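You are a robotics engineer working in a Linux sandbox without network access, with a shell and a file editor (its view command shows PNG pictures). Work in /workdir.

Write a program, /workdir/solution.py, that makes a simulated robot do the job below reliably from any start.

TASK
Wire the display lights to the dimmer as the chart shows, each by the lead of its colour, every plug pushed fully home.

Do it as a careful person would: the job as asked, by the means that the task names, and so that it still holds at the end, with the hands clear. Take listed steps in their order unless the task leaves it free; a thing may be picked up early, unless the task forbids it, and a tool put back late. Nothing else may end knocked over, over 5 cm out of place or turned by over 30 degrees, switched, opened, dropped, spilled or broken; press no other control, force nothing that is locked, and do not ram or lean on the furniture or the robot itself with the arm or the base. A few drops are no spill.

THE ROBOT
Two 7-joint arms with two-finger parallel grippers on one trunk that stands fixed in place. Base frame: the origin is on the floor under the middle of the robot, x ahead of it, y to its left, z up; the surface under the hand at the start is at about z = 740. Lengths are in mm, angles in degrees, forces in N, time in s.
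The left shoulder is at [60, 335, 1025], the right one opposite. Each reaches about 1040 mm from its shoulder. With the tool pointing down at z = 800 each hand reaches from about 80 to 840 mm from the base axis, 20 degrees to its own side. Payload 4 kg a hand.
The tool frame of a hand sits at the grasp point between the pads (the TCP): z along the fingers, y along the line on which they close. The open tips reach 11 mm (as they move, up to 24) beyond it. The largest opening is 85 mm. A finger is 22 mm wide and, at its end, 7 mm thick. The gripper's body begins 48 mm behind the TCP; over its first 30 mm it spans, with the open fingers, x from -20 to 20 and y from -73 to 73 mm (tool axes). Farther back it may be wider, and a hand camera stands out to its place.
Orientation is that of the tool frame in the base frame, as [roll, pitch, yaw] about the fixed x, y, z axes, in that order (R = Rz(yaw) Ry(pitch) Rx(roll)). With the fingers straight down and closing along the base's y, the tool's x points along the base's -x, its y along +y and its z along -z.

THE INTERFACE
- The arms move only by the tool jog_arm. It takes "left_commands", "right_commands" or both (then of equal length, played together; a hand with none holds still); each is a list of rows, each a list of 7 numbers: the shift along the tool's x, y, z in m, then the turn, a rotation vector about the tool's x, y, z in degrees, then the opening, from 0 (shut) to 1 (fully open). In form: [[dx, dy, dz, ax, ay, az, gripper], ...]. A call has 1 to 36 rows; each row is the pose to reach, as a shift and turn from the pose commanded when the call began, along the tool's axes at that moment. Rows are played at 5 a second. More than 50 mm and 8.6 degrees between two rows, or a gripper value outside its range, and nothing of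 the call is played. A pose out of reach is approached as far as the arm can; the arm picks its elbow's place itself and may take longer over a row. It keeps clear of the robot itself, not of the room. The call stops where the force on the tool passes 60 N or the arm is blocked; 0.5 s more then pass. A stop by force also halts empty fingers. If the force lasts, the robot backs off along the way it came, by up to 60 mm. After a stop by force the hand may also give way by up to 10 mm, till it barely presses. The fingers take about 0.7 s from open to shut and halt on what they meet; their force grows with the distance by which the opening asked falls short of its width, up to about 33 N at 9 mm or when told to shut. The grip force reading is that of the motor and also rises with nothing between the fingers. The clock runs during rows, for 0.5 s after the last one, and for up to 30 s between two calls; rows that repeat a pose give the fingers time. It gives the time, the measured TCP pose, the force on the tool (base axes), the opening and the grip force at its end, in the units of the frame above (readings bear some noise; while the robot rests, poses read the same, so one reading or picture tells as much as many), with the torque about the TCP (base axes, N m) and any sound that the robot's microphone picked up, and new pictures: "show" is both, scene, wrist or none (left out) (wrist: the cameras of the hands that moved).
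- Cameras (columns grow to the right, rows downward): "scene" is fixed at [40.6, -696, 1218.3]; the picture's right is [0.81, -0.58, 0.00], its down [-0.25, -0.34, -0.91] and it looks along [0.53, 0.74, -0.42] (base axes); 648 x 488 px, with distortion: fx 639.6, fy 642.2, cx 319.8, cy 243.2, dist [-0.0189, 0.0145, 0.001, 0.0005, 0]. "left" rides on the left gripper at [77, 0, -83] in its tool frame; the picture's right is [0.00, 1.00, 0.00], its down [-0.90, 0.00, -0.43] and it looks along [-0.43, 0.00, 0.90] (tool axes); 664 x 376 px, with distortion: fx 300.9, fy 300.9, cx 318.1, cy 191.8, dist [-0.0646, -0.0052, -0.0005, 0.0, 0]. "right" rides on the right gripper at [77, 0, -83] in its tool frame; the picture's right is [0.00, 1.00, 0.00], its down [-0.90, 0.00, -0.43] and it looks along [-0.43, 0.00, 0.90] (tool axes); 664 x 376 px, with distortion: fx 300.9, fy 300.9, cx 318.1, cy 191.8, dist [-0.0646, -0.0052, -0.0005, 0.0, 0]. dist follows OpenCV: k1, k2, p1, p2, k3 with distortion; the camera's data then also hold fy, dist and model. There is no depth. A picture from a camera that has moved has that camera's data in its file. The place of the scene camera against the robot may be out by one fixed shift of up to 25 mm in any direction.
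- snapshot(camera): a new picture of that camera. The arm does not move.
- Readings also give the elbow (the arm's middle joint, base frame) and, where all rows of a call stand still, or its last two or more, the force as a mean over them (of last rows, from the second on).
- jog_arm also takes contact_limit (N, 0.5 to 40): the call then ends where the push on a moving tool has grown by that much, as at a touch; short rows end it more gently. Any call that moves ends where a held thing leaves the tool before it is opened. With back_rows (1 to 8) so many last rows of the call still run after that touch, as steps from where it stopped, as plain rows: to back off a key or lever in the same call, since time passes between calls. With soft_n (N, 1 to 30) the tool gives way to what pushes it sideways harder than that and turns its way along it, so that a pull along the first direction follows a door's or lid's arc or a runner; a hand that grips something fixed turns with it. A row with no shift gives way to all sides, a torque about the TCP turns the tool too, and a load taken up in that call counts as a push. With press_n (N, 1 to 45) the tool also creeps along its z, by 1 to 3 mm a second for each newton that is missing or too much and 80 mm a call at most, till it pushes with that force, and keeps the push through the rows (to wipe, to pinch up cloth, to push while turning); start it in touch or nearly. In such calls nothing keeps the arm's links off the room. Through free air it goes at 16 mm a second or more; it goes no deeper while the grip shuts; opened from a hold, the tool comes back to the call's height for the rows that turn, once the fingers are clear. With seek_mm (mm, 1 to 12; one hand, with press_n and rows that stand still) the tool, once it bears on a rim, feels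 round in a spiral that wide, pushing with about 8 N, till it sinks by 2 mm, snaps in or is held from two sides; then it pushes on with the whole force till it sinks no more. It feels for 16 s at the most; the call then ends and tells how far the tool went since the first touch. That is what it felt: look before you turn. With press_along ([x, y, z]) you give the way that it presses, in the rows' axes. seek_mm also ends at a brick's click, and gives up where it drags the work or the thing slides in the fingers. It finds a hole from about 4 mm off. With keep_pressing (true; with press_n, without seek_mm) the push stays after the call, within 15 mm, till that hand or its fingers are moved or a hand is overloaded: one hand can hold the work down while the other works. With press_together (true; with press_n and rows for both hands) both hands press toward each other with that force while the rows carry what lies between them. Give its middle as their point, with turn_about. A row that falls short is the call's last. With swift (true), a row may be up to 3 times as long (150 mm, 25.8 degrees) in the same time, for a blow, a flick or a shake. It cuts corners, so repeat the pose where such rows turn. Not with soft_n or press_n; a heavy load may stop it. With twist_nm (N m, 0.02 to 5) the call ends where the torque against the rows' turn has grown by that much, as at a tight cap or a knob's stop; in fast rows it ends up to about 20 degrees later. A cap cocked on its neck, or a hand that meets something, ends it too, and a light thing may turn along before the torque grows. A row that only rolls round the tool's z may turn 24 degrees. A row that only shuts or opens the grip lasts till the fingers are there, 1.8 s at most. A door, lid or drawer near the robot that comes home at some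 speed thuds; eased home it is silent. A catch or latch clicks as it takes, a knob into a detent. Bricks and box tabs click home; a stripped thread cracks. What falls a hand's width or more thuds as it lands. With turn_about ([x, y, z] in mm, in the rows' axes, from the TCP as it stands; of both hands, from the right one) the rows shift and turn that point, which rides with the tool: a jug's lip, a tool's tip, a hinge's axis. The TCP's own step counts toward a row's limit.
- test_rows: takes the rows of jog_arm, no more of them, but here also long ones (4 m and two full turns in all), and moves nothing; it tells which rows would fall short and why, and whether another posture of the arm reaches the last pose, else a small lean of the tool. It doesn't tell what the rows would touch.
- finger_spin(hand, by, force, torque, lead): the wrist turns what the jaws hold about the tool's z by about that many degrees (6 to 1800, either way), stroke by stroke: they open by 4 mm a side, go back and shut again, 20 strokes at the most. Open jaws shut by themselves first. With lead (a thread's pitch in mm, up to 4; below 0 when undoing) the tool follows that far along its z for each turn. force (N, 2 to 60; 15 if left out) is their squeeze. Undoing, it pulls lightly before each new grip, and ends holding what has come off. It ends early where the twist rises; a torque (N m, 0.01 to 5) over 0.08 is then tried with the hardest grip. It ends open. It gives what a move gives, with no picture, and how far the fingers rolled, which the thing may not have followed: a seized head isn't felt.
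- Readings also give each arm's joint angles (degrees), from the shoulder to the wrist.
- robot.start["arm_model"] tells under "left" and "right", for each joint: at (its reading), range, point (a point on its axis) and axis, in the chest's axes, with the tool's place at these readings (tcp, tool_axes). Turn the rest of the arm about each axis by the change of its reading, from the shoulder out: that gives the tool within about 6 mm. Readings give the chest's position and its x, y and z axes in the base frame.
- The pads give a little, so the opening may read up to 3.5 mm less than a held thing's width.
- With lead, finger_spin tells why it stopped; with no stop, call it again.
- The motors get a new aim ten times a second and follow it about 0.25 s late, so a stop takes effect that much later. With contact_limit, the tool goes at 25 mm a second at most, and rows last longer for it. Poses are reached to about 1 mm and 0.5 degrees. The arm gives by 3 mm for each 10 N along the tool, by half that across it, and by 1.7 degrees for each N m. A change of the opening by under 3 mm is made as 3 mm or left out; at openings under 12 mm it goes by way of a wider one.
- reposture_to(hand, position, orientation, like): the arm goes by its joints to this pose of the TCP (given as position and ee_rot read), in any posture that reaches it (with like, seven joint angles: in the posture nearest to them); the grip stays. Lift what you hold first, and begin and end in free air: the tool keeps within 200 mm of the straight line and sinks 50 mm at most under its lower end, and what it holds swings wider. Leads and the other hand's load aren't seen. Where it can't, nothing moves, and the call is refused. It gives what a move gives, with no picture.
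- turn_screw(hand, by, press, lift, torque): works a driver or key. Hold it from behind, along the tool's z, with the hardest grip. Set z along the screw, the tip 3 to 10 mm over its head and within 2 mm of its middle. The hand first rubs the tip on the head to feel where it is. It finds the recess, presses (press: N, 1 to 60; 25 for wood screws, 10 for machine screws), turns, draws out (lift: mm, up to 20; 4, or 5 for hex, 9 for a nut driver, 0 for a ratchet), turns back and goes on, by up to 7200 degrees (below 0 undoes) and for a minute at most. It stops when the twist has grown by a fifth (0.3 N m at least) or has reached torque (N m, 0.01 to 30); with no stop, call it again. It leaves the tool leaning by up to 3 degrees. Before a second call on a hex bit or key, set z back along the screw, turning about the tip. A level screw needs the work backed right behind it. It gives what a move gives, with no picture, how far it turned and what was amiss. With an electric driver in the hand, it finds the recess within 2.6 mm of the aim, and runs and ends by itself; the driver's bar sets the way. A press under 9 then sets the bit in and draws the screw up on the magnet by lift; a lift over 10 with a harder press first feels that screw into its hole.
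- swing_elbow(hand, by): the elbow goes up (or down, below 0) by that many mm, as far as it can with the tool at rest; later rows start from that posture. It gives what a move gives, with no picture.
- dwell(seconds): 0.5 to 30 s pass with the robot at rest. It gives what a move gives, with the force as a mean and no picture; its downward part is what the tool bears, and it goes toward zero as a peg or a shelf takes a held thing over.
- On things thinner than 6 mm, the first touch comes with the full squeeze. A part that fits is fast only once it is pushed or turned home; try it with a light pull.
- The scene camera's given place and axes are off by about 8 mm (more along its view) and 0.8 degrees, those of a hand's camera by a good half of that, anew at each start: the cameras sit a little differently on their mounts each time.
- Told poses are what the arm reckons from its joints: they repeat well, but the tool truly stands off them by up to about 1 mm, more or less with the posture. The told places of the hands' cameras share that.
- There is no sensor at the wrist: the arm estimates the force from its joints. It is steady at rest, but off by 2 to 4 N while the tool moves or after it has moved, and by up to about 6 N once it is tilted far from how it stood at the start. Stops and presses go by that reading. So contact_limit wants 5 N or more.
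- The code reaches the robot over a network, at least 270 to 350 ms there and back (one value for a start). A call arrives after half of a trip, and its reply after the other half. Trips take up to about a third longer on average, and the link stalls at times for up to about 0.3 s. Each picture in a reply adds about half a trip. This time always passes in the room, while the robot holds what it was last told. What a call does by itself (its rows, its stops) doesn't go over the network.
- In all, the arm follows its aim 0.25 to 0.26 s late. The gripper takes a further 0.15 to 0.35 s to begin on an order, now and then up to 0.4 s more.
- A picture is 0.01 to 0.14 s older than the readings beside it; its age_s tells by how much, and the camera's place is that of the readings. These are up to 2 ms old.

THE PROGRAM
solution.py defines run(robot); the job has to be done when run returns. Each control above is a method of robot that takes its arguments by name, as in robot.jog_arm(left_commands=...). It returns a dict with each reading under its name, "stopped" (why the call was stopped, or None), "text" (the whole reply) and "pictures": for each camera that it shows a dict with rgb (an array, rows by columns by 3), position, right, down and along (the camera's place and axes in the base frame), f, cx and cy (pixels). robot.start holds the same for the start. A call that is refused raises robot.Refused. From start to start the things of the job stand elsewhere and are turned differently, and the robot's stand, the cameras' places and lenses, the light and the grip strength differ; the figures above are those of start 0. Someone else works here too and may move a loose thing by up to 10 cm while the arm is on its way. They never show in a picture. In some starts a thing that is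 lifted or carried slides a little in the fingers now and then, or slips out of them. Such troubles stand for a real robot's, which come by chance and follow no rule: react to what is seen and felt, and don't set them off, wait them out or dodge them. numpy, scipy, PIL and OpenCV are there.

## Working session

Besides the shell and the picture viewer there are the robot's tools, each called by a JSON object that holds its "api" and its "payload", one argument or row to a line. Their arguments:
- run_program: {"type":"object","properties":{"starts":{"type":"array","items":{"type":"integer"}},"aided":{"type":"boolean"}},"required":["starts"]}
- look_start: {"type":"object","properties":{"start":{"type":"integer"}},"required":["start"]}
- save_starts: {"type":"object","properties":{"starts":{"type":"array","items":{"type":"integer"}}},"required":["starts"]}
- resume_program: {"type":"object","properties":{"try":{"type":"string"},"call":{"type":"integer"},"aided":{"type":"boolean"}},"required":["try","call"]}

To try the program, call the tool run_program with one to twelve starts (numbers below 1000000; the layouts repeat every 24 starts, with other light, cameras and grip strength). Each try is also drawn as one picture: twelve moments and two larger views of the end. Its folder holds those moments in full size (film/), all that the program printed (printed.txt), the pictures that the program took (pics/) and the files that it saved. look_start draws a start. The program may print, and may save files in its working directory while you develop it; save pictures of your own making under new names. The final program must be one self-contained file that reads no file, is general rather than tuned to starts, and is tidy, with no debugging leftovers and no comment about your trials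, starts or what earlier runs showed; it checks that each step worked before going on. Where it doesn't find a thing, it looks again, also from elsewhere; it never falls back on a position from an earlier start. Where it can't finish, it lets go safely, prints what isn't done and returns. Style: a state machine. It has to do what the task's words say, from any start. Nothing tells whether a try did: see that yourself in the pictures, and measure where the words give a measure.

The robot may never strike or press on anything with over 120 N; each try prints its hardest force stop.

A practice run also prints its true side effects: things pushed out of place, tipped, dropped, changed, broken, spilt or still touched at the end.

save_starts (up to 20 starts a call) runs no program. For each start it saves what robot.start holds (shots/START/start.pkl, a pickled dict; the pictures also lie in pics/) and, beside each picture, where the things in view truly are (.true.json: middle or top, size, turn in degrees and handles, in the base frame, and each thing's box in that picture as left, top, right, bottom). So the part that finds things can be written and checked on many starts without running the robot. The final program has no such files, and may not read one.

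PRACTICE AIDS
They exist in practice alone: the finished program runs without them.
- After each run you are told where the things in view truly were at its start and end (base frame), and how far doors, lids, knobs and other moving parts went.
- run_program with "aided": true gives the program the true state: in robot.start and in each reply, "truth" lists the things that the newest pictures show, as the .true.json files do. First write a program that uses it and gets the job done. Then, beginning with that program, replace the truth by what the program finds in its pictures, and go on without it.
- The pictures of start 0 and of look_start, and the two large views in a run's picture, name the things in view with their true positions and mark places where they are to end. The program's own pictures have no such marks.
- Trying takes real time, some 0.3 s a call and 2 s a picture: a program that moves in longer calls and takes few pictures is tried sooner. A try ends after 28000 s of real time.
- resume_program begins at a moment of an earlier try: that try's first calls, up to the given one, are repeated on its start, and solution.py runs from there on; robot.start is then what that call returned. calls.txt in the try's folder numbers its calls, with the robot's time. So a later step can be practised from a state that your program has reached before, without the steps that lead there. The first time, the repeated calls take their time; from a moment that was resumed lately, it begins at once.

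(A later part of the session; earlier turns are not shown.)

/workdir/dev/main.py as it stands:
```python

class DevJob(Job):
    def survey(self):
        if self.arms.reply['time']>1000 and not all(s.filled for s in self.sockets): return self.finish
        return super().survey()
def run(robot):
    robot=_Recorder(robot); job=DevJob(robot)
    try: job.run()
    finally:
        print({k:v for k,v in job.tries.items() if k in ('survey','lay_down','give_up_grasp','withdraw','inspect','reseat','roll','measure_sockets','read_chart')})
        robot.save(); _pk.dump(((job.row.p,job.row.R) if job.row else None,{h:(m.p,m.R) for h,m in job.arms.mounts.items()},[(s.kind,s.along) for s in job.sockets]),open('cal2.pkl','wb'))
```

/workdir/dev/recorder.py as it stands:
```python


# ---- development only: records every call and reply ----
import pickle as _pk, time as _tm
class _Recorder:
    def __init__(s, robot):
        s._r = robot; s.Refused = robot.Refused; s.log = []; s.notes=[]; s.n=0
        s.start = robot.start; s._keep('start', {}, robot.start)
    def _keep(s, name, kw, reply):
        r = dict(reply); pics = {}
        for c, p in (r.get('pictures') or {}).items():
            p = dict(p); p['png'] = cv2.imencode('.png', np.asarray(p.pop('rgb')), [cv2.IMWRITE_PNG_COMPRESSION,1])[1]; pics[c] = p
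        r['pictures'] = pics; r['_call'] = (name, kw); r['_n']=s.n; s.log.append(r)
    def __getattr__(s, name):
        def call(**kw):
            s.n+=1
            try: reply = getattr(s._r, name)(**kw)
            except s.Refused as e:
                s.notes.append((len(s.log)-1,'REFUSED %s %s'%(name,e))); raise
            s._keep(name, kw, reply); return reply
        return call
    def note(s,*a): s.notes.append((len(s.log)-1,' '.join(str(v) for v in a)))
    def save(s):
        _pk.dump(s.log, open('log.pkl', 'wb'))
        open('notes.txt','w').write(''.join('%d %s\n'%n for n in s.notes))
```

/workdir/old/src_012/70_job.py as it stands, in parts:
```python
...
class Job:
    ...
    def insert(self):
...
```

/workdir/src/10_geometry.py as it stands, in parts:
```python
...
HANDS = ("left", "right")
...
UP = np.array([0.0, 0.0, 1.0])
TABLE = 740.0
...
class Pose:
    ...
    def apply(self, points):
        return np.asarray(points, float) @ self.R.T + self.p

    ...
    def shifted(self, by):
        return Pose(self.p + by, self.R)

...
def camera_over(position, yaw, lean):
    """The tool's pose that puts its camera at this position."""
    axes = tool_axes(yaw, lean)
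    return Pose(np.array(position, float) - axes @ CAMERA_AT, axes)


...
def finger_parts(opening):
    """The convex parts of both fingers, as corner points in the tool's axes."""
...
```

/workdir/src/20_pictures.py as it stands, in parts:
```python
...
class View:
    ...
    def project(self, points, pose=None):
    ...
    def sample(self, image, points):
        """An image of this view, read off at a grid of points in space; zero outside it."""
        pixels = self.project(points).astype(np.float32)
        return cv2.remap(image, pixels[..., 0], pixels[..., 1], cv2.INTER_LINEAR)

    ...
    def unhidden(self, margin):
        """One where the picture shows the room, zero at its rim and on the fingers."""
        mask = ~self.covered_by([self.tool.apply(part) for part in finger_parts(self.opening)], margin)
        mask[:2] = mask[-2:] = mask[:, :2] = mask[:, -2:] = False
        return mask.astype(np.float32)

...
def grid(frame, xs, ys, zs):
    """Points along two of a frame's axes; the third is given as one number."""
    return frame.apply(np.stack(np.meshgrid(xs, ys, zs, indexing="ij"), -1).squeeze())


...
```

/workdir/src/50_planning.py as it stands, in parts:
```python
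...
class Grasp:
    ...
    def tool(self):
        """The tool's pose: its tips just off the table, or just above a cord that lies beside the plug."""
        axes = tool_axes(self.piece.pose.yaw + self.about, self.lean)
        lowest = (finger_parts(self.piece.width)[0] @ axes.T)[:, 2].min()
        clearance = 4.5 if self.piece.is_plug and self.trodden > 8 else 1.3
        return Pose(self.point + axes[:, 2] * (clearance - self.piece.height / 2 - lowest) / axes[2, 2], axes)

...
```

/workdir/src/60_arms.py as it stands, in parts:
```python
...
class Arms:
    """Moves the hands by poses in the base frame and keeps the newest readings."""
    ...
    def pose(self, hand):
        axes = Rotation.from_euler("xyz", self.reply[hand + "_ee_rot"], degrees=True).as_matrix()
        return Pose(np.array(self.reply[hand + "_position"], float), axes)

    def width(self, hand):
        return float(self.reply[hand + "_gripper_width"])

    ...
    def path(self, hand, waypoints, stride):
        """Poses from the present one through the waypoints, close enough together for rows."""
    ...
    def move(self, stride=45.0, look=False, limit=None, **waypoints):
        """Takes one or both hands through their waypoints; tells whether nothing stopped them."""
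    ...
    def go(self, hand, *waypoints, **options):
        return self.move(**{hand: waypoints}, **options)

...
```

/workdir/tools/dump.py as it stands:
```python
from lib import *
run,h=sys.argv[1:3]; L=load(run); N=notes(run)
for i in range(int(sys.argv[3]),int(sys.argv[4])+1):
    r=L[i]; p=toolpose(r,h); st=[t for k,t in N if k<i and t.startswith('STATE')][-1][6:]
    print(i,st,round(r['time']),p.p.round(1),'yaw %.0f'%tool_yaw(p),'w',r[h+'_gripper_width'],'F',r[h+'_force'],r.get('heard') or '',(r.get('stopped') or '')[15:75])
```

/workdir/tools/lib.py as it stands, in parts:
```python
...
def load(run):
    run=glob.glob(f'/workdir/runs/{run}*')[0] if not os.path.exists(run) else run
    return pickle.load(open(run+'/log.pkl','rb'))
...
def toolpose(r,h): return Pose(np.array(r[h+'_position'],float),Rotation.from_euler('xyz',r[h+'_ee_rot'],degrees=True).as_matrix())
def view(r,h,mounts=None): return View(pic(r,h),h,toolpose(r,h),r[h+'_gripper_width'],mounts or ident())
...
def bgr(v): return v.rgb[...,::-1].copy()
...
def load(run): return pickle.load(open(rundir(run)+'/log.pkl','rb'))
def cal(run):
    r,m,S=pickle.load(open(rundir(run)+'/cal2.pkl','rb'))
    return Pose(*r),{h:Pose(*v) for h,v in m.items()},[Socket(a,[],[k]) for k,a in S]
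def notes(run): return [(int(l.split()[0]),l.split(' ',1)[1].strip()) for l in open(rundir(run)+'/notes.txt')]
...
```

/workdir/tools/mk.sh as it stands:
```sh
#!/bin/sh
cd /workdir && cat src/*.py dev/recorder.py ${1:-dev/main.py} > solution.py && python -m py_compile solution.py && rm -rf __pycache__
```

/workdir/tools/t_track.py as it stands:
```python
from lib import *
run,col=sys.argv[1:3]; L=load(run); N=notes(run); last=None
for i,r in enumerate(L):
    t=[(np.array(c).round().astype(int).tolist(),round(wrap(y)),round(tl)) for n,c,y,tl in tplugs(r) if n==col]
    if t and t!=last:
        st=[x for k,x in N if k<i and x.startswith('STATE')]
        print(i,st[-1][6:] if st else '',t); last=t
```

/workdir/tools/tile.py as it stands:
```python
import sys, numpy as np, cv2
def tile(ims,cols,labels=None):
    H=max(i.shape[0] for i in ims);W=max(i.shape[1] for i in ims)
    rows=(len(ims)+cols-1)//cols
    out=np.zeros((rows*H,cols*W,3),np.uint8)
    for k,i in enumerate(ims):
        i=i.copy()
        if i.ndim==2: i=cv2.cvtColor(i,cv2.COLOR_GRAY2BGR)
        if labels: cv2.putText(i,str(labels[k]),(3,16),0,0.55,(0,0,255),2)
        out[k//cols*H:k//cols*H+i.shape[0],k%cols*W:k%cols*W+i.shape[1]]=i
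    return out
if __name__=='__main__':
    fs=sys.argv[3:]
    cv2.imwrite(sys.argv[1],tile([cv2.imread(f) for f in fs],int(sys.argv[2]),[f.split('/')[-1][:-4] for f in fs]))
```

View /workdir/view/a.png

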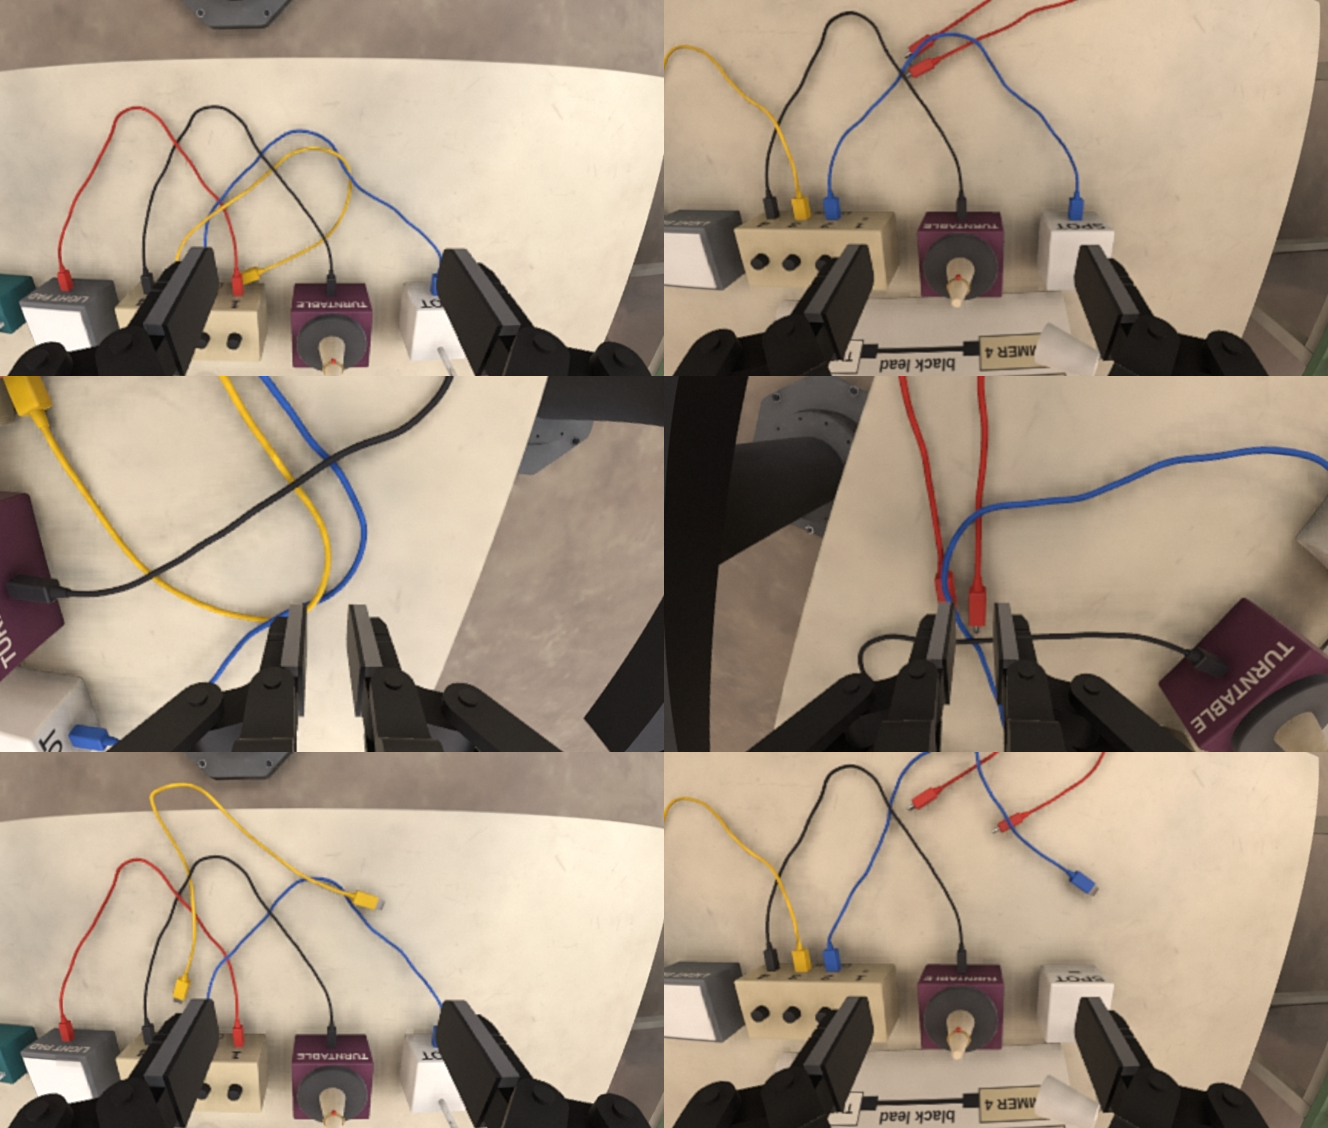

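```bash
cd /workdir && cat > dev/ex8.py <<'EOF'

def run(robot):
    robot=_Recorder(robot); arms=Arms(robot)
    try:
        arms.openings['left']=16.5
        arms.go('right', camera_over([448,-150,900],90,30), look=True)
        for k in range(8):
            here=arms.pose('left')
            arms.move(look=True,left=[here.shifted(UP*(0 if k==0 else 12))],right=[arms.pose('right')])
            print(k,arms.pose('left').p,arms.reply['left_force'],arms.width('left'),arms.reply.get('heard'))
        for o in (30,45,60,85):
            arms.openings['left']=o
            arms.move(look=True,left=[arms.pose('left')]*4,right=[arms.pose('right')])
            print(o,arms.pose('left').p,arms.reply['left_force'],arms.width('left'),arms.reply.get('heard'))
    finally: robot.save()
EOF
tools/mk.sh dev/ex8.py
```

```text
(no output)
```

{"api": "resume_program", "payload": {
  "try": "013_start3",
  "call": 142,
  "aided": true
}}

```text
start 3: the program ran to its end; ended at 507 s after 13 calls; force stops 0; side effects: none; picture: runs/014_start3/film.png
truly, at the start (base frame, mm): red lead middle [608.0, 409.0, 743.0]; red plug middle [552.0, 275.0, 746.0], turned 167.0 degrees; red plug middle [603.0, 264.0, 746.0], turned 167.0 degrees; blue lead middle [641.0, -24.0, 743.0]; blue plug middle [560.0, 89.0, 746.0], turned 34.0 degrees; blue plug middle [603.0, 119.0, 746.0], turned 34.0 degrees; yellow lead middle [663.0, 322.0, 743.0]; yellow plug middle [614.0, 187.0, 746.0], turned 169.0 degrees; yellow plug middle [665.0, 177.0, 746.0], turned 169.0 degrees; black lead middle [423.0, -77.0, 738.0]; black plug middle [490.0, 51.0, 746.0], turned -38.0 degrees; black plug middle [531.0, 19.0, 746.0], turned -38.0 degrees
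truly, at the end (base frame, mm): red lead middle [568.0, 41.0, 752.0]; red plug middle [696.0, -80.0, 770.0], turned -90.0 degrees; red plug middle [696.0, 159.0, 769.0], turned -89.0 degrees; blue lead middle [572.0, 237.0, 745.0]; blue plug middle [682.0, 414.0, 746.0], turned -38.0 degrees; blue plug middle [686.0, 140.0, 748.0], turned -75.0 degrees; yellow lead middle [590.0, 202.0, 749.0]; yellow plug middle [696.0, 80.0, 770.0], turned -92.0 degrees; yellow plug middle [695.0, 173.0, 746.0], turned -155.0 degrees; black lead middle [423.0, -77.0, 738.0]; black plug middle [491.0, 48.0, 746.0], turned -39.0 degrees; black plug middle [532.0, 21.0, 746.0], turned -39.0 degrees
0 [439.5 106.  766.1] [-0.8, -1.7, -1.4] 16.8 None
1 [439.5 105.3 777.7] [-0.6, -1.0, -2.4] 16.8 None
2 [439.2 105.8 790.2] [-0.1, -1.5, -2.1] 16.8 None
3 [439.4 104.8 801.8] [-0.1, -1.2, -1.7] 16.8 None
4 [439.3 105.8 813.8] [0.0, -0.8, -1.2] 16.8 None
5 [439.5 104.9 825.6] [0.8, -0.3, -1.0] 16.8 None
6 [439.  105.1 838.2] [0.5, -0.7, -1.9] 16.8 None
7 [439.  105.4 850.2] [0.4, -0.7, -2.0] 16.8 None
30 [438.9 105.3 850.2] [0.3, -0.7, -2.0] 30.1 None
45 [439.  105.3 850.2] [0.2, -0.7, -1.9] 44.8 None
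60 [438.9 105.3 850.2] [0.3, -0.7, -2.0] 59.8 None
85 [439.  105.3 850.2] [0.1, -0.7, -1.7] 84.7 None
```

```bash
cd /workdir
python tools/t_cord.py 013_start3:133 013_start1:110,152; grep -n "^13[0-9] " runs/013_start3/notes.txt | cut -c1-220
```

```text
013_start3 133 0.6 [('red', 2, 528.0), ('black', 2, 528.0), ('blue', 2, 480.0), ('yellow', 1, 294.0)]
013_start1 110 0.7 [('red', 2, 540.0), ('black', 1, 336.0), ('blue', 1, 540.0), ('yellow', 2, 534.0)]
013_start1 152 0.6 [('red', 2, 540.0), ('black', 1, 240.0), ('blue', 2, 528.0), ('yellow', 2, 546.0)]
141:130 pushed 28.0 gap 0.2 off [-0.2 -0.4  0.5] ['snap'] stopped in row 15 (left hand): [-4.5, -2.7, -0.3]
142:130 STATE release
143:132 STATE survey
144:133 plugs 
145:133 STATE choose
146:133 STATE approach
147:133 move left yellow [525. 252.] 96 arc 282.0 shift 0.0 lean 0.0 about 0.0 pin 0 trod 19 direct False -320
148:135 seen 5 [([524.6, 252.1, 742.2], 95.9, 0.5)]
149:135 STATE grip
150:137 grip arc 282.0 shift 0.0 lean 0.0 pin 0 trod 31 direct False short 1.0
151:138 gripped 2.4
152:138 STATE lift
153:139 STATE lay_down
154:139 lay 2.4 None
155:139 place [470. 220. 746.] 71
```

View /workdir/view/a.png

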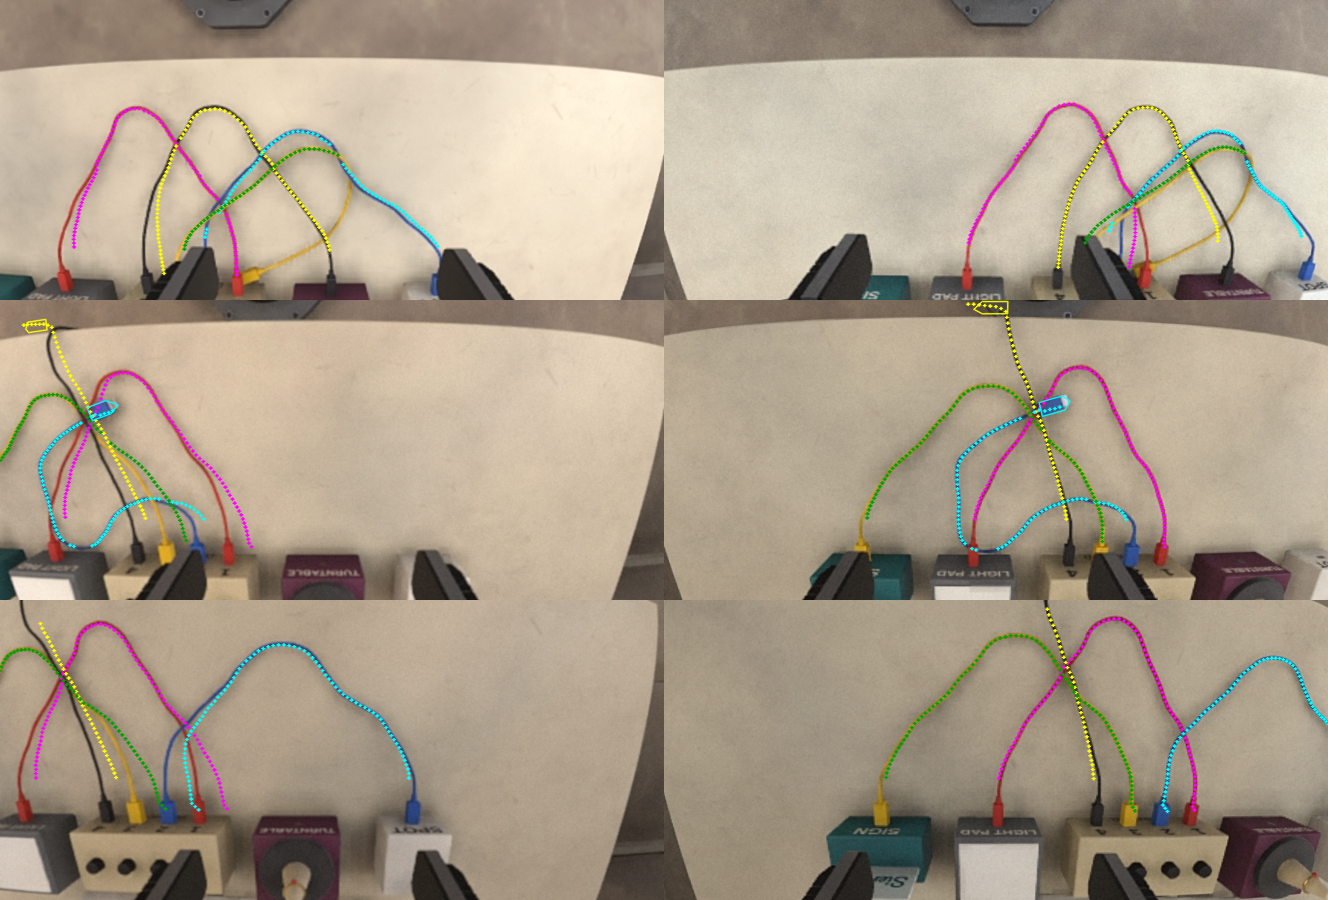

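```bash
cd /workdir && cat > tools/t_edge.py <<'EOF'
from lib import *
ims=[]
for run in sys.argv[1:]:
    L=load(run); N=notes(run); row,m,S=cal(run); mid=np.mean([s.along for s in S])
    k=[k for k,t in N if t.startswith('plugs')][0]
    out=[]
    for h in HANDS:
        v=view(L[k],h,m)
        xs=np.arange(-450.,-150); 
        for y0 in (-400,-200,0,200,400):
            ys=mid+y0+np.arange(-60.,60,4)
            pts=grid(row,xs,ys,0.0)
            seen=v.sample(v.unhidden(2),pts)>0.99
            g=np.where(seen,v.sample(v.grey,pts),np.nan)
            import warnings; warnings.simplefilter('ignore')
            p=np.nanmedian(g,1); d=np.nan_to_num(p[6:]-p[:-6]); i=np.argmax(d)
            out.append('%d(%.2f)'%(xs[i+3],d[i]) if d[i]>0.05 else '-')
    print(run,row.p.round(),round(mid),*out)
    ims.append(cv2.resize(bgr(v),None,fx=.66,fy=.66))
cv2.imwrite('view/a.png',tile(ims,3))
EOF
python tools/t_edge.py 013_start0 013_start1 013_start2 013_start3 013_start4 013_start5 013_start6 013_start7 013_start9 013_start10 013_start11 013_start21
```

```text
013_start0 [559.   0. 740.] 0 - -242(0.56) -288(0.42) -288(0.44) -288(0.47) -288(0.36) -288(0.51) -288(0.40) -288(0.33) -
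013_start1 [659.   0. 740.] 0 - -287(0.41) -287(0.39) -287(0.41) -287(0.43) -177(0.44) -286(0.47) -287(0.41) -287(0.40) -
013_start2 [559.  -0. 740.] 50 - -287(0.41) -287(0.43) -287(0.41) -287(0.45) -286(0.40) -286(0.61) -286(0.38) -287(0.36) -
013_start3 [709.  -0. 740.] 100 - -287(0.34) -287(0.36) -287(0.40) -287(0.45) -287(0.36) -287(0.49) -287(0.37) -286(0.38) -
013_start4 [659.   0. 740.] -50 - -228(0.46) -287(0.40) -288(0.44) -288(0.45) -288(0.37) -288(0.44) -288(0.40) -288(0.35) -
013_start5 [610.  -0. 740.] 50 - -287(0.35) -287(0.39) -287(0.42) -287(0.43) -287(0.35) -288(0.56) -288(0.35) -288(0.34) -
013_start6 [709.   0. 740.] 50 - -286(0.38) -286(0.39) -286(0.40) -286(0.42) -287(0.34) -287(0.42) -287(0.36) -287(0.37) -
013_start7 [709.  -0. 740.] 0 - -287(0.39) -288(0.41) -287(0.38) -287(0.42) -287(0.32) -286(0.42) -286(0.37) -286(0.37) -
013_start9 [709.   0. 740.] -50 - -287(0.37) -287(0.39) -287(0.36) -287(0.43) -286(0.36) -287(0.46) -287(0.40) -287(0.35) -
013_start10 [609.   0. 740.] -101 - -252(0.54) -289(0.35) -289(0.51) -288(0.45) -287(0.34) -250(0.53) -288(0.45) -287(0.34) -
013_start11 [660.   0. 740.] 0 - -287(0.38) -287(0.39) -287(0.39) -287(0.43) -286(0.32) -285(0.44) -285(0.37) -285(0.34) -
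013_start21 [709.   0. 740.] -100 - -287(0.38) -288(0.43) -288(0.43) -289(0.43) -286(0.34) -286(0.41) -286(0.40) -286(0.37) -
```

View /workdir/view/a.png

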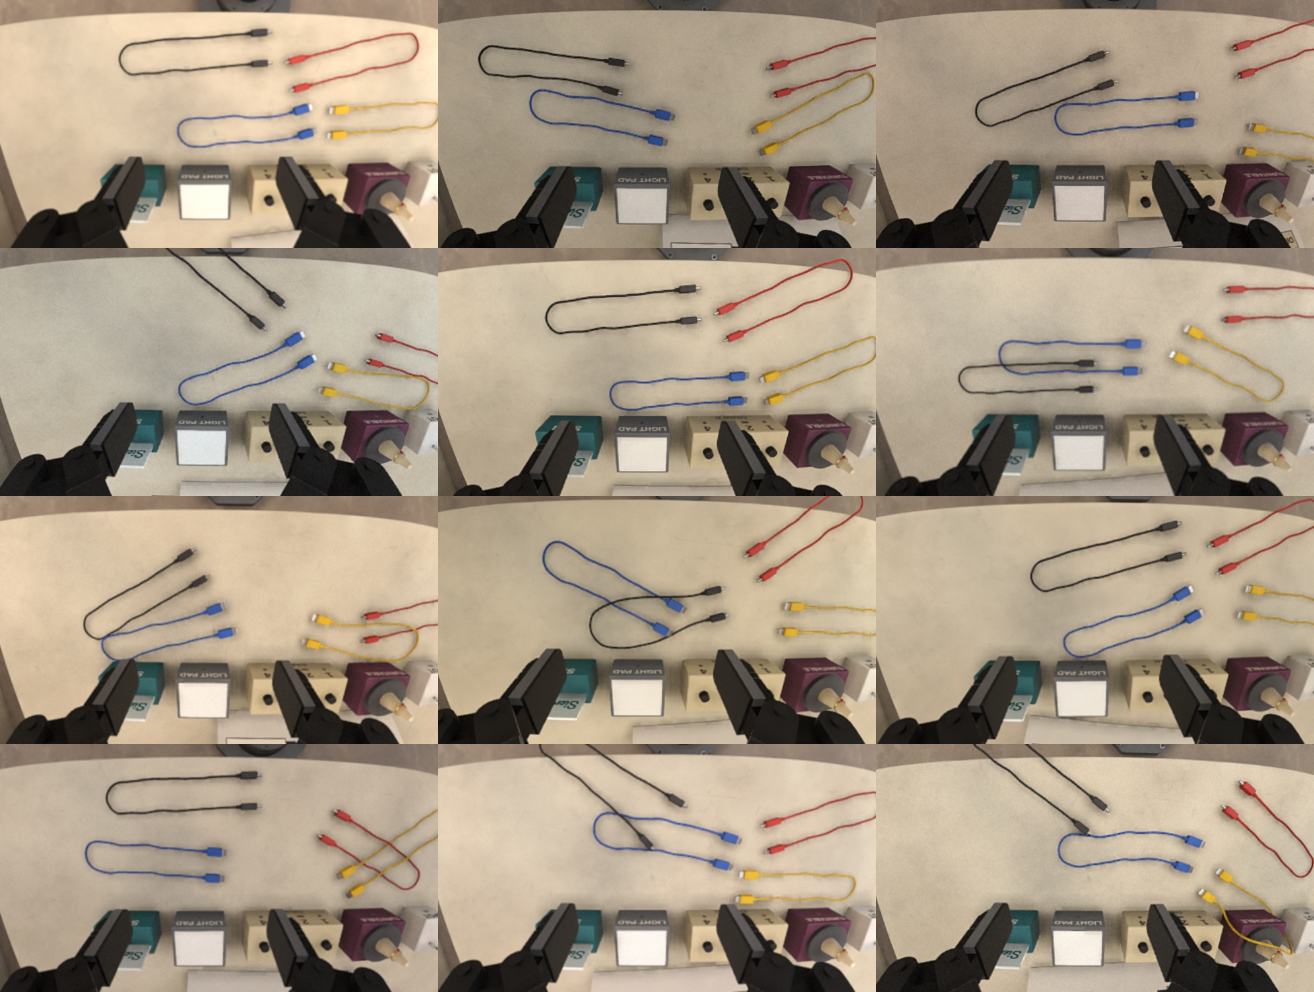

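```bash
cd /workdir && cat > tools/t_grip.py <<'EOF'
from lib import *
ims=[]
for arg in sys.argv[1:]:
    run,k=arg.split(':'); k=int(k); L=load(run); N=notes(run); row,m,S=cal(run)
    g=[(kk,t) for kk,t in N if kk>=k and t.startswith('grip ')][0]
    kv=[kk for kk,t in N if kk<=g[0] and t=='STATE grip'][-1]
    h=[t for kk,t in N if kk<=g[0] and t.startswith('move')][-1].split()[1]
    v=view(L[kv],h,m); im=bgr(v); tool=toolpose(L[g[0]],h); w=L[g[0]][h+'_gripper_width']
    print(run,kv,g,L[g[0]][h+'_force'])
    for part in finger_parts(w)[::4]:
        q=tool.apply(part[1::2]); q[:,2]=TABLE+3
        cv2.polylines(im,[cv2.convexHull(np.round(v.project(q)).astype(np.int32))],True,(0,255,0),1)
    ims.append(cv2.resize(im[60:300,170:490],None,fx=1.4,fy=1.4,interpolation=cv2.INTER_CUBIC))
cv2.imwrite('view/a.png',tile(ims,3))
EOF
python tools/t_grip.py 013_start3:68 013_start9:98 013_start9:158 013_start9:108 013_start9:138 013_start10:133 013_start10:141 013_start2:132 013_start3:62
```

```text
013_start3 72 (75, 'grip arc 60.0 shift 0.0 lean 0.0 pin 0 trod 0 direct False short 3.4') [-0.3, 0.6, 0.3]
013_start9 101 (104, 'grip arc 76.0 shift 0.0 lean 0.0 pin 0 trod 25 direct False short 4.2') [0.6, -1.7, 1.7]
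013_start9 161 (164, 'grip arc 36.0 shift 0.0 lean 0.0 pin 0 trod 0 direct False short 3.7') [-1.6, -0.3, 1.8]
013_start9 110 (112, 'grip arc 0.0 shift 18.0 lean 0.0 pin 17 trod 234 direct False short 6.1') [0.4, -2.2, 0.2]
013_start9 140 (142, 'grip arc 0.0 shift -18.0 lean 0.0 pin 1 trod 121 direct False short -0.2') [2.1, -0.9, 0.2]
013_start10 137 (139, 'grip arc 0.0 shift -4.0 lean 10.0 pin 0 trod 167 direct True short 5.9') [0.3, -0.6, 1.2]
013_start10 143 (145, 'grip arc 0.0 shift -4.0 lean 0.0 pin 0 trod 142 direct True short 6.6') [-0.5, -0.8, 1.0]
013_start2 134 (136, 'grip arc 0.0 shift 4.0 lean 0.0 pin 6 trod 186 direct False short 9.1') [-0.4, 0.0, 3.3]
013_start3 64 (66, 'grip arc 0.0 shift -14.0 lean 0.0 pin 0 trod 10 direct False short 15.5') [-0.5, -1.1, 3.0]
```

View /workdir/view/a.png

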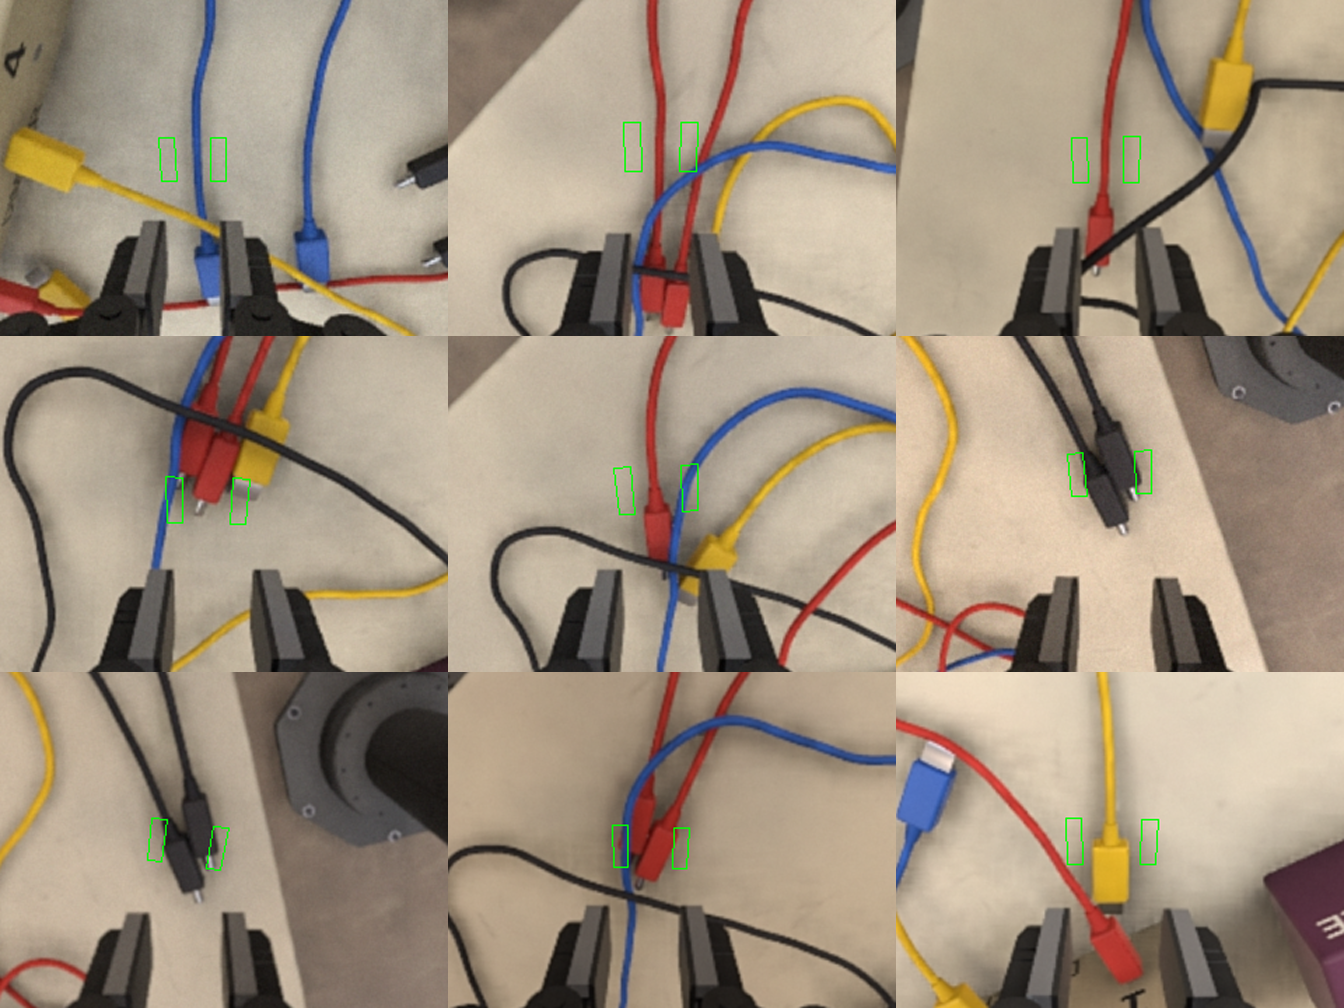

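```bash
cd /workdir && python tools/dump.py 013_start3 right 72 77; python tools/dump.py 013_start9 right 161 166; python - <<'EOF'
import sys; sys.path.insert(0,'/workdir/tools')
from lib import *
L=load('013_start3'); print(L[74]['text'][:900]); print(L[74]['_call'])
# heights of cord grips
for s in (0,1,2,3,4,5,6,7,9,10,11,21):
    run='013_start%d'%s; L=load(run); N=notes(run)
    for n,(k,t) in enumerate(N):
        if t.startswith('grip arc') and not t.startswith('grip arc 0.0'):
            h=[tt for kk,tt in N[:n] if tt.startswith('move')][-1].split()[1]
            print(run,k,h,[ (round(L[i][h+'_position'][2],1),L[i][h+'_force'][2],bool(L[i]['stopped'])) for i in (k-1,k,k+1)],N[n+1][1],t.split()[8:11])
EOF
```

```text
72 approach 266 [634.4  66.4 836.2] yaw 114 w 16.8 F [0.8, 0.0, 0.0]  
73 grip 268 [635.1  66.7 787.3] yaw 114 w 16.8 F [-0.6, 0.3, 0.3]  
74 grip 270 [637.7  65.9 769.3] yaw 114 w 17.1 F [1.1, 0.2, 4.9]  
75 grip 272 [637.6  66.1 769. ] yaw 114 w 16.8 F [-0.3, 0.6, 0.3]  
76 grip 274 [638.   65.6 769.4] yaw 114 w 0.0 F [0.2, 1.4, -0.3]  
77 grip 276 [638.   65.5 769.4] yaw 114 w 16.8 F [-0.1, 1.0, -0.2]  
161 approach 519 [510.3  31.1 836.3] yaw -72 w 16.6 F [-1.2, 1.1, 0.1]  
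162 grip 521 [509.8  31.4 787.1] yaw -72 w 16.6 F [-1.2, 1.2, -0.9]  
163 grip 523 [510.6  32.  768.6] yaw -71 w 16.6 F [-1.1, -0.3, 4.0]  
164 grip 524 [510.5  32.5 769.3] yaw -71 w 15.8 F [-1.6, -0.3, 1.8]  
165 grip 526 [511.2  33.1 770.6] yaw -71 w 0.0 F [-0.8, 1.6, 1.7]  
166 grip 529 [510.8  32.2 770.1] yaw -71 w 16.9 F [-1.7, 0.9, 0.1]  
time: 270.5
left_position: [329.6, 438.2, 1030.0]
left_ee_rot: [-179.9, -0.3, -179.7]
left_force: [-1.0, -0.6, -1.1]
left_moment: [0.16, -0.24, 0.03]
left_gripper_width: 84.7
left_finger_force: 0.1
left_joint angles: [-100.2, 11.9, -88.9, 108.7, -167.6, -71.8, 7.0]
left_elbow: [34.0, 406.6, 1438.0]
right_position: [637.7, 65.9, 769.3]
right_ee_rot: [-179.7, -0.2, -65.8]
right_force: [1.1, 0.2, 4.9]
right_moment: [-0.27, -0.19, -0.1]
right_gripper_width: 17.1
right_finger_force: 0.5
right_joint angles: [21.8, 80.6, -66.6, 34.0, -114.4, -85.1, 61.4]
right_elbow: [448.1, -185.0, 1098.9]
right joints allow a turn about the tool's z of: [240.0, -110.0]
chest position: [-0.1, -0.0, 1024.9]
chest axes: [[1.0, 0.0, 0.0001], [0.0, 1.0, 0.0], [-0.0001, 0.0, 1.0]]
('jog_arm', {'right_commands': [[9.914723028148842e-05, 3.26970685324568e-05, 0.004338296358527941, -0.02003928887353301, 0.019960700402217216, -0.025017391793338752, 0.19411764705882353], [0.00019829446056292, 6.53941370649136e-05, 0.008676592717055882, -0.04006983702910828, 0.03993013770137262, -0.05003481104048745, 0.19411764705882353], [0.0002974416908444084, 9.80912055973704e-05, 0.01301488907558371, -0.06009164255089338, 0.05990830999227825, -0.07505225469103219, 0.19411764705882353], [0.0003965889211258968, 0.0001307882741298272, 0.017353185434111653, -0.08010470352305611, 0.0798952153697441, -0.10006971969455403, 0.19411764705882353], [0.0004957361514073568, 0.000163485342662284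, 0.02169148179263959, -0.10010901802976409, 0.09989085192857766, -0.12508720300062448, 0.19411764705882353], [0.0004957361514073568, 0.000163485342662284, 0.02169148179263959, -0.10010901802976409, 0.09989085192857766, -0.12508720300062448, 0.19411764705882353]], 'contact_limit': 8.0})
013_start0 139 right [(787.5, 2.0, False), (765.4, 0.8, False), (765.6, 0.9, False)] gripped 3.2 ['0', 'trod', '0']
013_start0 151 right [(787.3, 0.5, False), (767.7, 7.0, False), (767.6, 7.2, False)] gripped 3.2 ['6', 'trod', '65']
013_start1 157 left [(787.2, -0.4, False), (765.2, -1.1, False), (765.4, -1.3, False)] gripped 1.9 ['0', 'trod', '0']
013_start1 171 left [(787.9, -1.3, False), (765.8, -1.3, False), (766.0, -1.5, False)] gripped 1.9 ['0', 'trod', '0']
013_start1 184 left [(788.1, -0.6, False), (767.7, 3.9, False), (767.8, 3.1, False)] gripped 2.3 ['0', 'trod', '76']
013_start1 196 left [(787.1, 0.3, False), (766.1, -2.3, False), (766.2, -2.3, False)] gripped 1.9 ['0', 'trod', '0']
013_start1 210 left [(787.2, 0.7, False), (765.7, -2.2, False), (765.9, -1.0, False)] gripped 1.9 ['0', 'trod', '0']
013_start1 223 left [(788.3, 0.5, False), (765.3, -1.0, False), (765.4, -1.0, False)] gripped 1.9 ['0', 'trod', '0']
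013_start1 237 right [(788.5, 2.2, False), (765.0, 1.1, False), (765.2, 1.2, False)] gripped 2.3 ['0', 'trod', '0']
013_start1 257 right [(787.0, 2.7, False), (766.4, 2.8, False), (766.5, 2.8, False)] gripped 2.3 ['0', 'trod', '0']
013_start2 148 right [(787.3, -0.7, False), (766.1, -0.9, False), (766.3, -0.5, False)] gripped 1.2 ['0', 'trod', '0']
013_start2 156 left [(787.2, 2.0, False), (767.3, 6.6, False), (766.7, 2.2, False)] gripped 1.2 ['0', 'trod', '1']
013_start2 164 left [(787.3, -0.5, False), (766.4, 1.7, False), (765.8, -0.4, False)] gripped 2.8 ['0', 'trod', '38']
013_start3 75 right [(769.3, 4.9, False), (769.0, 0.3, False), (769.4, -0.3, False)] gripped 0.0 ['0', 'trod', '0']
013_start3 137 left [(787.7, -0.8, False), (766.6, 1.8, False), (765.5, -0.7, False)] gripped 2.4 ['0', 'trod', '31']
013_start4 123 left [(788.6, -0.2, False), (765.1, -0.1, False), (765.2, -0.1, False)] gripped 2.9 ['0', 'trod', '0']
013_start6 77 left [(787.6, -1.0, False), (767.3, 3.0, False), (767.1, 3.1, False)] gripped 2.3 ['16', 'trod', '108']
013_start6 138 right [(787.9, -0.2, False), (765.4, 0.4, False), (765.6, 0.6, False)] gripped 3.2 ['0', 'trod', '0']
013_start7 128 right [(787.9, 0.8, False), (767.4, 4.2, False), (767.3, 3.3, False)] gripped 2.7 ['0', 'trod', '10']
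013_start9 78 left [(787.9, 0.4, False), (765.6, 0.9, False), (765.9, 1.1, False)] gripped 3.2 ['0', 'trod', '0']
013_start9 104 left [(768.8, 5.7, False), (769.8, 1.7, False), (769.8, -0.2, False)] gripped 0.0 ['0', 'trod', '25']
013_start9 118 left [(788.4, 0.0, False), (766.2, 1.0, False), (765.2, 0.1, False)] gripped 2.9 ['0', 'trod', '4']
013_start9 164 right [(768.6, 4.0, False), (769.3, 1.8, False), (770.6, 1.7, False)] gripped 0.0 ['0', 'trod', '0']
013_start10 155 left [(787.1, 1.2, False), (766.4, 0.8, False), (766.2, 1.0, False)] gripped 3.2 ['0', 'trod', '0']
013_start11 92 left [(788.1, 1.0, False), (765.0, -0.3, False), (765.2, 0.2, False)] gripped 2.5 ['0', 'trod', '0']
013_start21 145 left [(787.3, -1.3, False), (765.2, -0.6, False), (765.6, -0.6, False)] gripped 2.4 ['0', 'trod', '0']
```

```bash
cd /workdir && python - <<'EOF'
import sys; sys.path.insert(0,'/workdir/tools')
from lib import *
D=[]
for s in (0,1,2,3,4,5,6,7,9,10,11,21):
    run='013_start%d'%s; L=load(run); N=notes(run)
    for i,r in enumerate(L):
        c=r['_call'][1]
        if r.get('heard') and 'snap' not in str(r['heard']): print('heard',run,i,r['heard'])
        if c.get('contact_limit')==14:
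            h='left' if 'left_commands' in c else 'right'
            d=np.linalg.norm(np.array(r[h+'_force'])-L[i-1][h+'_force']); D.append(d)
            if r['stopped'] or d>5: print(run,i,[t for k,t in N if k<i and t.startswith('STATE')][-1],bool(r['stopped']),round(d,1),r[h+'_force'])
print(len(D),np.percentile(D,[50,80,90,95]))
EOF
cat tools/t_seat.py
```

```text
013_start0 104 STATE lay_down True 6.2 [4.6, 2.6, 0.8]
heard 013_start0 107 thud
013_start0 142 STATE lay_down True 4.5 [2.8, 1.5, -0.1]
013_start0 153 STATE lift False 7.8 [-1.0, -0.9, 0.0]
013_start0 154 STATE lay_down True 6.2 [3.9, 2.9, -0.1]
heard 013_start0 157 thud
013_start1 136 STATE lift True 2.2 [-1.0, 1.0, -1.7]
013_start1 186 STATE lift False 6.0 [-1.6, 0.7, -2.1]
013_start1 187 STATE lay_down True 6.5 [3.3, -3.1, -4.1]
013_start1 239 STATE lift True 4.4 [5.9, -0.6, 1.6]
013_start1 240 STATE lay_down True 2.4 [5.9, -2.8, 0.7]
heard 013_start1 264 pop
013_start2 167 STATE lay_down True 2.1 [4.1, -2.4, 0.0]
heard 013_start2 170 pop
013_start3 113 STATE lift False 6.2 [0.7, -1.1, -2.4]
013_start3 140 STATE lay_down True 6.4 [6.4, -2.3, -1.4]
heard 013_start3 143 pop
013_start4 126 STATE lay_down True 4.1 [5.0, 3.0, -0.7]
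013_start4 137 STATE carry True 5.7 [3.0, 5.0, -3.1]
013_start4 162 STATE carry True 6.5 [4.4, 7.6, -3.3]
013_start4 163 STATE lay_down True 2.3 [4.6, 9.9, -3.4]
013_start9 152 STATE lift True 2.9 [4.1, 1.6, -2.4]
013_start9 153 STATE lay_down True 3.2 [4.8, 4.2, -4.2]
013_start10 86 STATE lift False 6.5 [0.5, -1.1, -2.6]
heard 013_start21 84 thud
013_start21 91 STATE lift True 5.6 [3.3, -0.2, -3.1]
013_start21 92 STATE lay_down True 6.2 [-1.9, 0.6, 0.1]
heard 013_start21 128 thud
291 [1.88 2.84 3.57 4.77]
from lib import *
from t_cord import seats
C=['blue','black','red','blue','yellow','black','red','yellow']
for run in sys.argv[1:]:
    L=load(run); row,m,S=cal(run); R={True:[],False:[]}
    for k,t in notes(run):
        if not t.startswith('plugs'): continue
        st=seats(L[k],row,S)
        for h in HANDS:
            v=view(L[k],h,m); un=v.unhidden(8)
            for s,c in zip(S,C):
                seat=row@level_pose([-14,s.along,30],0)
                if abs(row.local(v.pose.p)[1]-s.along)>130 or v.sample(un,seat.apply([[[0,0,0],[-13,0,0]]])).min()<1: continue
                f=any(np.linalg.norm(p.p-seat.p)<3 for _,p in st)
                o=standing_out(v,c,PLUG_WIDTH[s.kind],seat)
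                R[f].append((c,round(s.along),o if o is None else round(o,1)))
    for f in R:
        D={}
        for c,a,o in R[f]: D.setdefault((c,a),[]).append(o)
        print(run,f,{k:(v[:7]) for k,v in D.items()})
```

```bash
cd /workdir && python tools/t_track.py 013_start0 blue | awk '$1>=100 && $1<=110 || $1>=150 && $1<=159'; python tools/dump.py 013_start0 right 102 108;  python tools/t_track.py 013_start21 yellow | awk '$1>=78 && $1<=86 || $1>=120 && $1<=130'; python tools/dump.py 013_start21 left 79 86;python tools/dump.py 013_start21 right 121 129; python tools/dump.py 013_start0 right 152 158
```

```text
103 lift [([443, -28, 778], 108, 90), ([491, 21, 746], 107, 90)]
104 lay_down [([396, -94, 781], 77, 91), ([491, 21, 746], 107, 90)]
105 lay_down [([396, -93, 748], 77, 91), ([491, 21, 746], 107, 90)]
106 release [([402, -91, 747], 80, 91), ([491, 21, 746], 107, 90)]
107 release [([340, -63, 747], 157, 88), ([491, 21, 746], 107, 90)]
151 grip [([362, -26, 746], 120, 89), ([546, 20, 770], 1, 90)]
152 grip [([361, -26, 746], 119, 89), ([546, 20, 770], 1, 90)]
153 lift [([381, -62, 754], 121, 56), ([546, 20, 770], 1, 90)]
154 lay_down [([378, -65, 755], 114, 55), ([546, 20, 770], 1, 90)]
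155 lay_down [([376, -60, 747], 117, 87), ([546, 20, 770], 1, 90)]
156 release [([373, -58, 747], 118, 87), ([546, 20, 770], 1, 90)]
157 release [([372, 3, 749], 123, 78), ([546, 20, 770], 1, 90)]
102 grip 333 [446.6 -11.3 768.8] yaw 107 w 15.8 F [-0.1, -1.6, 0.4]  
103 lift 337 [449.  -44.9 800.5] yaw 107 w 15.8 F [-0.9, -0.2, 0.1]  
104 lay_down 342 [ 391.8 -111.5  802.8] yaw 75 w 15.8 F [4.6, 2.6, 0.8]  5 (right hand): the force on the tool changed by as much as 
105 lay_down 344 [ 391.7 -110.6  769.9] yaw 75 w 15.8 F [5.4, 2.2, 1.1]  
106 release 347 [ 393.1 -109.4  770.5] yaw 75 w 25.9 F [-0.1, -0.5, 0.9]  
107 release 350 [ 390.9 -111.8  962.9] yaw 75 w 26.3 F [-1.1, -0.9, 1.1] thud 
108 survey 353 [ 427.3 -170.8 1015.7] yaw 0 w 85.0 F [-1.0, 0.1, 0.8]  
79 grip [([632, 13, 746], -122, 90), ([676, -15, 746], -123, 90)]
80 lift [([596, 13, 778], -122, 90), ([676, -15, 746], -123, 90)]
81 lay_down [([590, -1, 778], 12, 90), ([676, -16, 746], -125, 90)]
82 lay_down [([590, 0, 747], 12, 90), ([676, -16, 746], -125, 90)]
83 release [([594, -2, 748], -20, 83), ([676, -16, 746], -125, 90)]
84 release [([584, -44, 746], -65, 89), ([676, -16, 746], -125, 90)]
120 search [([688, -421, 772], 0, 84), ([687, -77, 747], -2, 90)]
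121 search [([689, -420, 772], 0, 84), ([687, -77, 747], -2, 90)]
122 withdraw [([663, -417, 772], 0, 85), ([687, -76, 746], -2, 90)]
123 withdraw [([603, -421, 828], 0, 85), ([687, -76, 746], -2, 90)]
124 lay_down [([609, -420, 827], 0, 85), ([687, -67, 747], 5, 90)]
125 lay_down [([609, -421, 749], 0, 85), ([687, -67, 747], 5, 90)]
126 release [([609, -421, 747], -26, 88), ([657, 5, 749], 58, 90)]
127 release [([609, -422, 944], -27, 92), ([667, 6, 752], 81, 74)]
128 survey [([681, -368, 746], -32, 89), ([649, 4, 750], 44, 90)]
79 grip 268 [636.   17.5 765.6] yaw -123 w 16.0 F [-0.1, -1.8, -0.2]  
80 lift 271 [599.8  17.4 797.3] yaw -123 w 16.0 F [0.3, -1.4, -0.4]  
81 lay_down 276 [585.3  -1.8 797.1] yaw 12 w 16.0 F [0.3, -2.1, -2.2]  
82 lay_down 278 [585.   -1.  766.3] yaw 12 w 16.0 F [-1.5, 0.4, -1.0]  
83 release 281 [585.1  -1.5 765.8] yaw 12 w 26.0 F [-1.4, 0.0, -1.4]  
84 release 283 [584.2  -1.3 965.9] yaw 12 w 26.0 F [1.2, -0.5, -0.4] thud 
85 survey 286 [ 577.6   70.  1015. ] yaw -0 w 85.2 F [1.7, -1.9, 0.6]  
86 approach 290 [ 329.3  439.6 1030. ] yaw 0 w 85.2 F [-0.8, -1.2, -0.2]  
121 search 419 [ 686.1 -420.8  789.4] yaw -0 w 16.0 F [-11.8, -1.1, 2.8]  
122 withdraw 422 [ 660.  -417.9  789.7] yaw 0 w 16.0 F [-0.2, -0.7, 0.0]  
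123 withdraw 426 [ 599.4 -420.7  844.7] yaw -0 w 16.0 F [0.0, 0.8, -1.1]  
124 lay_down 427 [ 605.3 -419.8  844.5] yaw -0 w 16.0 F [-1.8, 0.1, -0.5]  
125 lay_down 432 [ 605.7 -420.9  766.4] yaw -0 w 16.0 F [-1.5, -0.2, 0.6]  
126 release 434 [ 605.6 -420.8  766.2] yaw 0 w 26.0 F [-1.2, 0.3, -0.5]  
127 release 436 [ 604.9 -421.2  965.3] yaw 0 w 26.0 F [-1.5, -0.4, 0.4]  
128 survey 439 [ 578.2 -270.6 1016.7] yaw -0 w 84.8 F [-0.4, -0.3, -0.5] thud 
129 approach 443 [ 578.4 -270.1 1016.6] yaw -0 w 84.8 F [-0.2, -0.4, -0.4]  
152 grip 486 [394.1 -83.5 767.6] yaw 120 w 3.2 F [-3.1, -3.2, 7.2]  
153 lift 490 [ 412.7 -113.6  797.6] yaw 120 w 3.2 F [-1.0, -0.9, 0.0]  
154 lay_down 492 [ 404.  -119.5  798.7] yaw 113 w 3.2 F [3.9, 2.9, -0.1]  2 (right hand): the force on the tool changed by as much as 
155 lay_down 495 [ 404.4 -120.2  769. ] yaw 113 w 3.2 F [3.6, 1.6, 2.9]  
156 release 497 [ 406.1 -118.8  769.7] yaw 113 w 16.9 F [0.7, 0.5, 1.9]  
157 release 500 [ 404.  -120.7  962.5] yaw 113 w 16.6 F [0.0, -1.8, 0.5] thud 
158 survey 504 [ 427.8 -169.8 1016.2] yaw -0 w 85.3 F [-0.7, -0.9, 2.0]  
```

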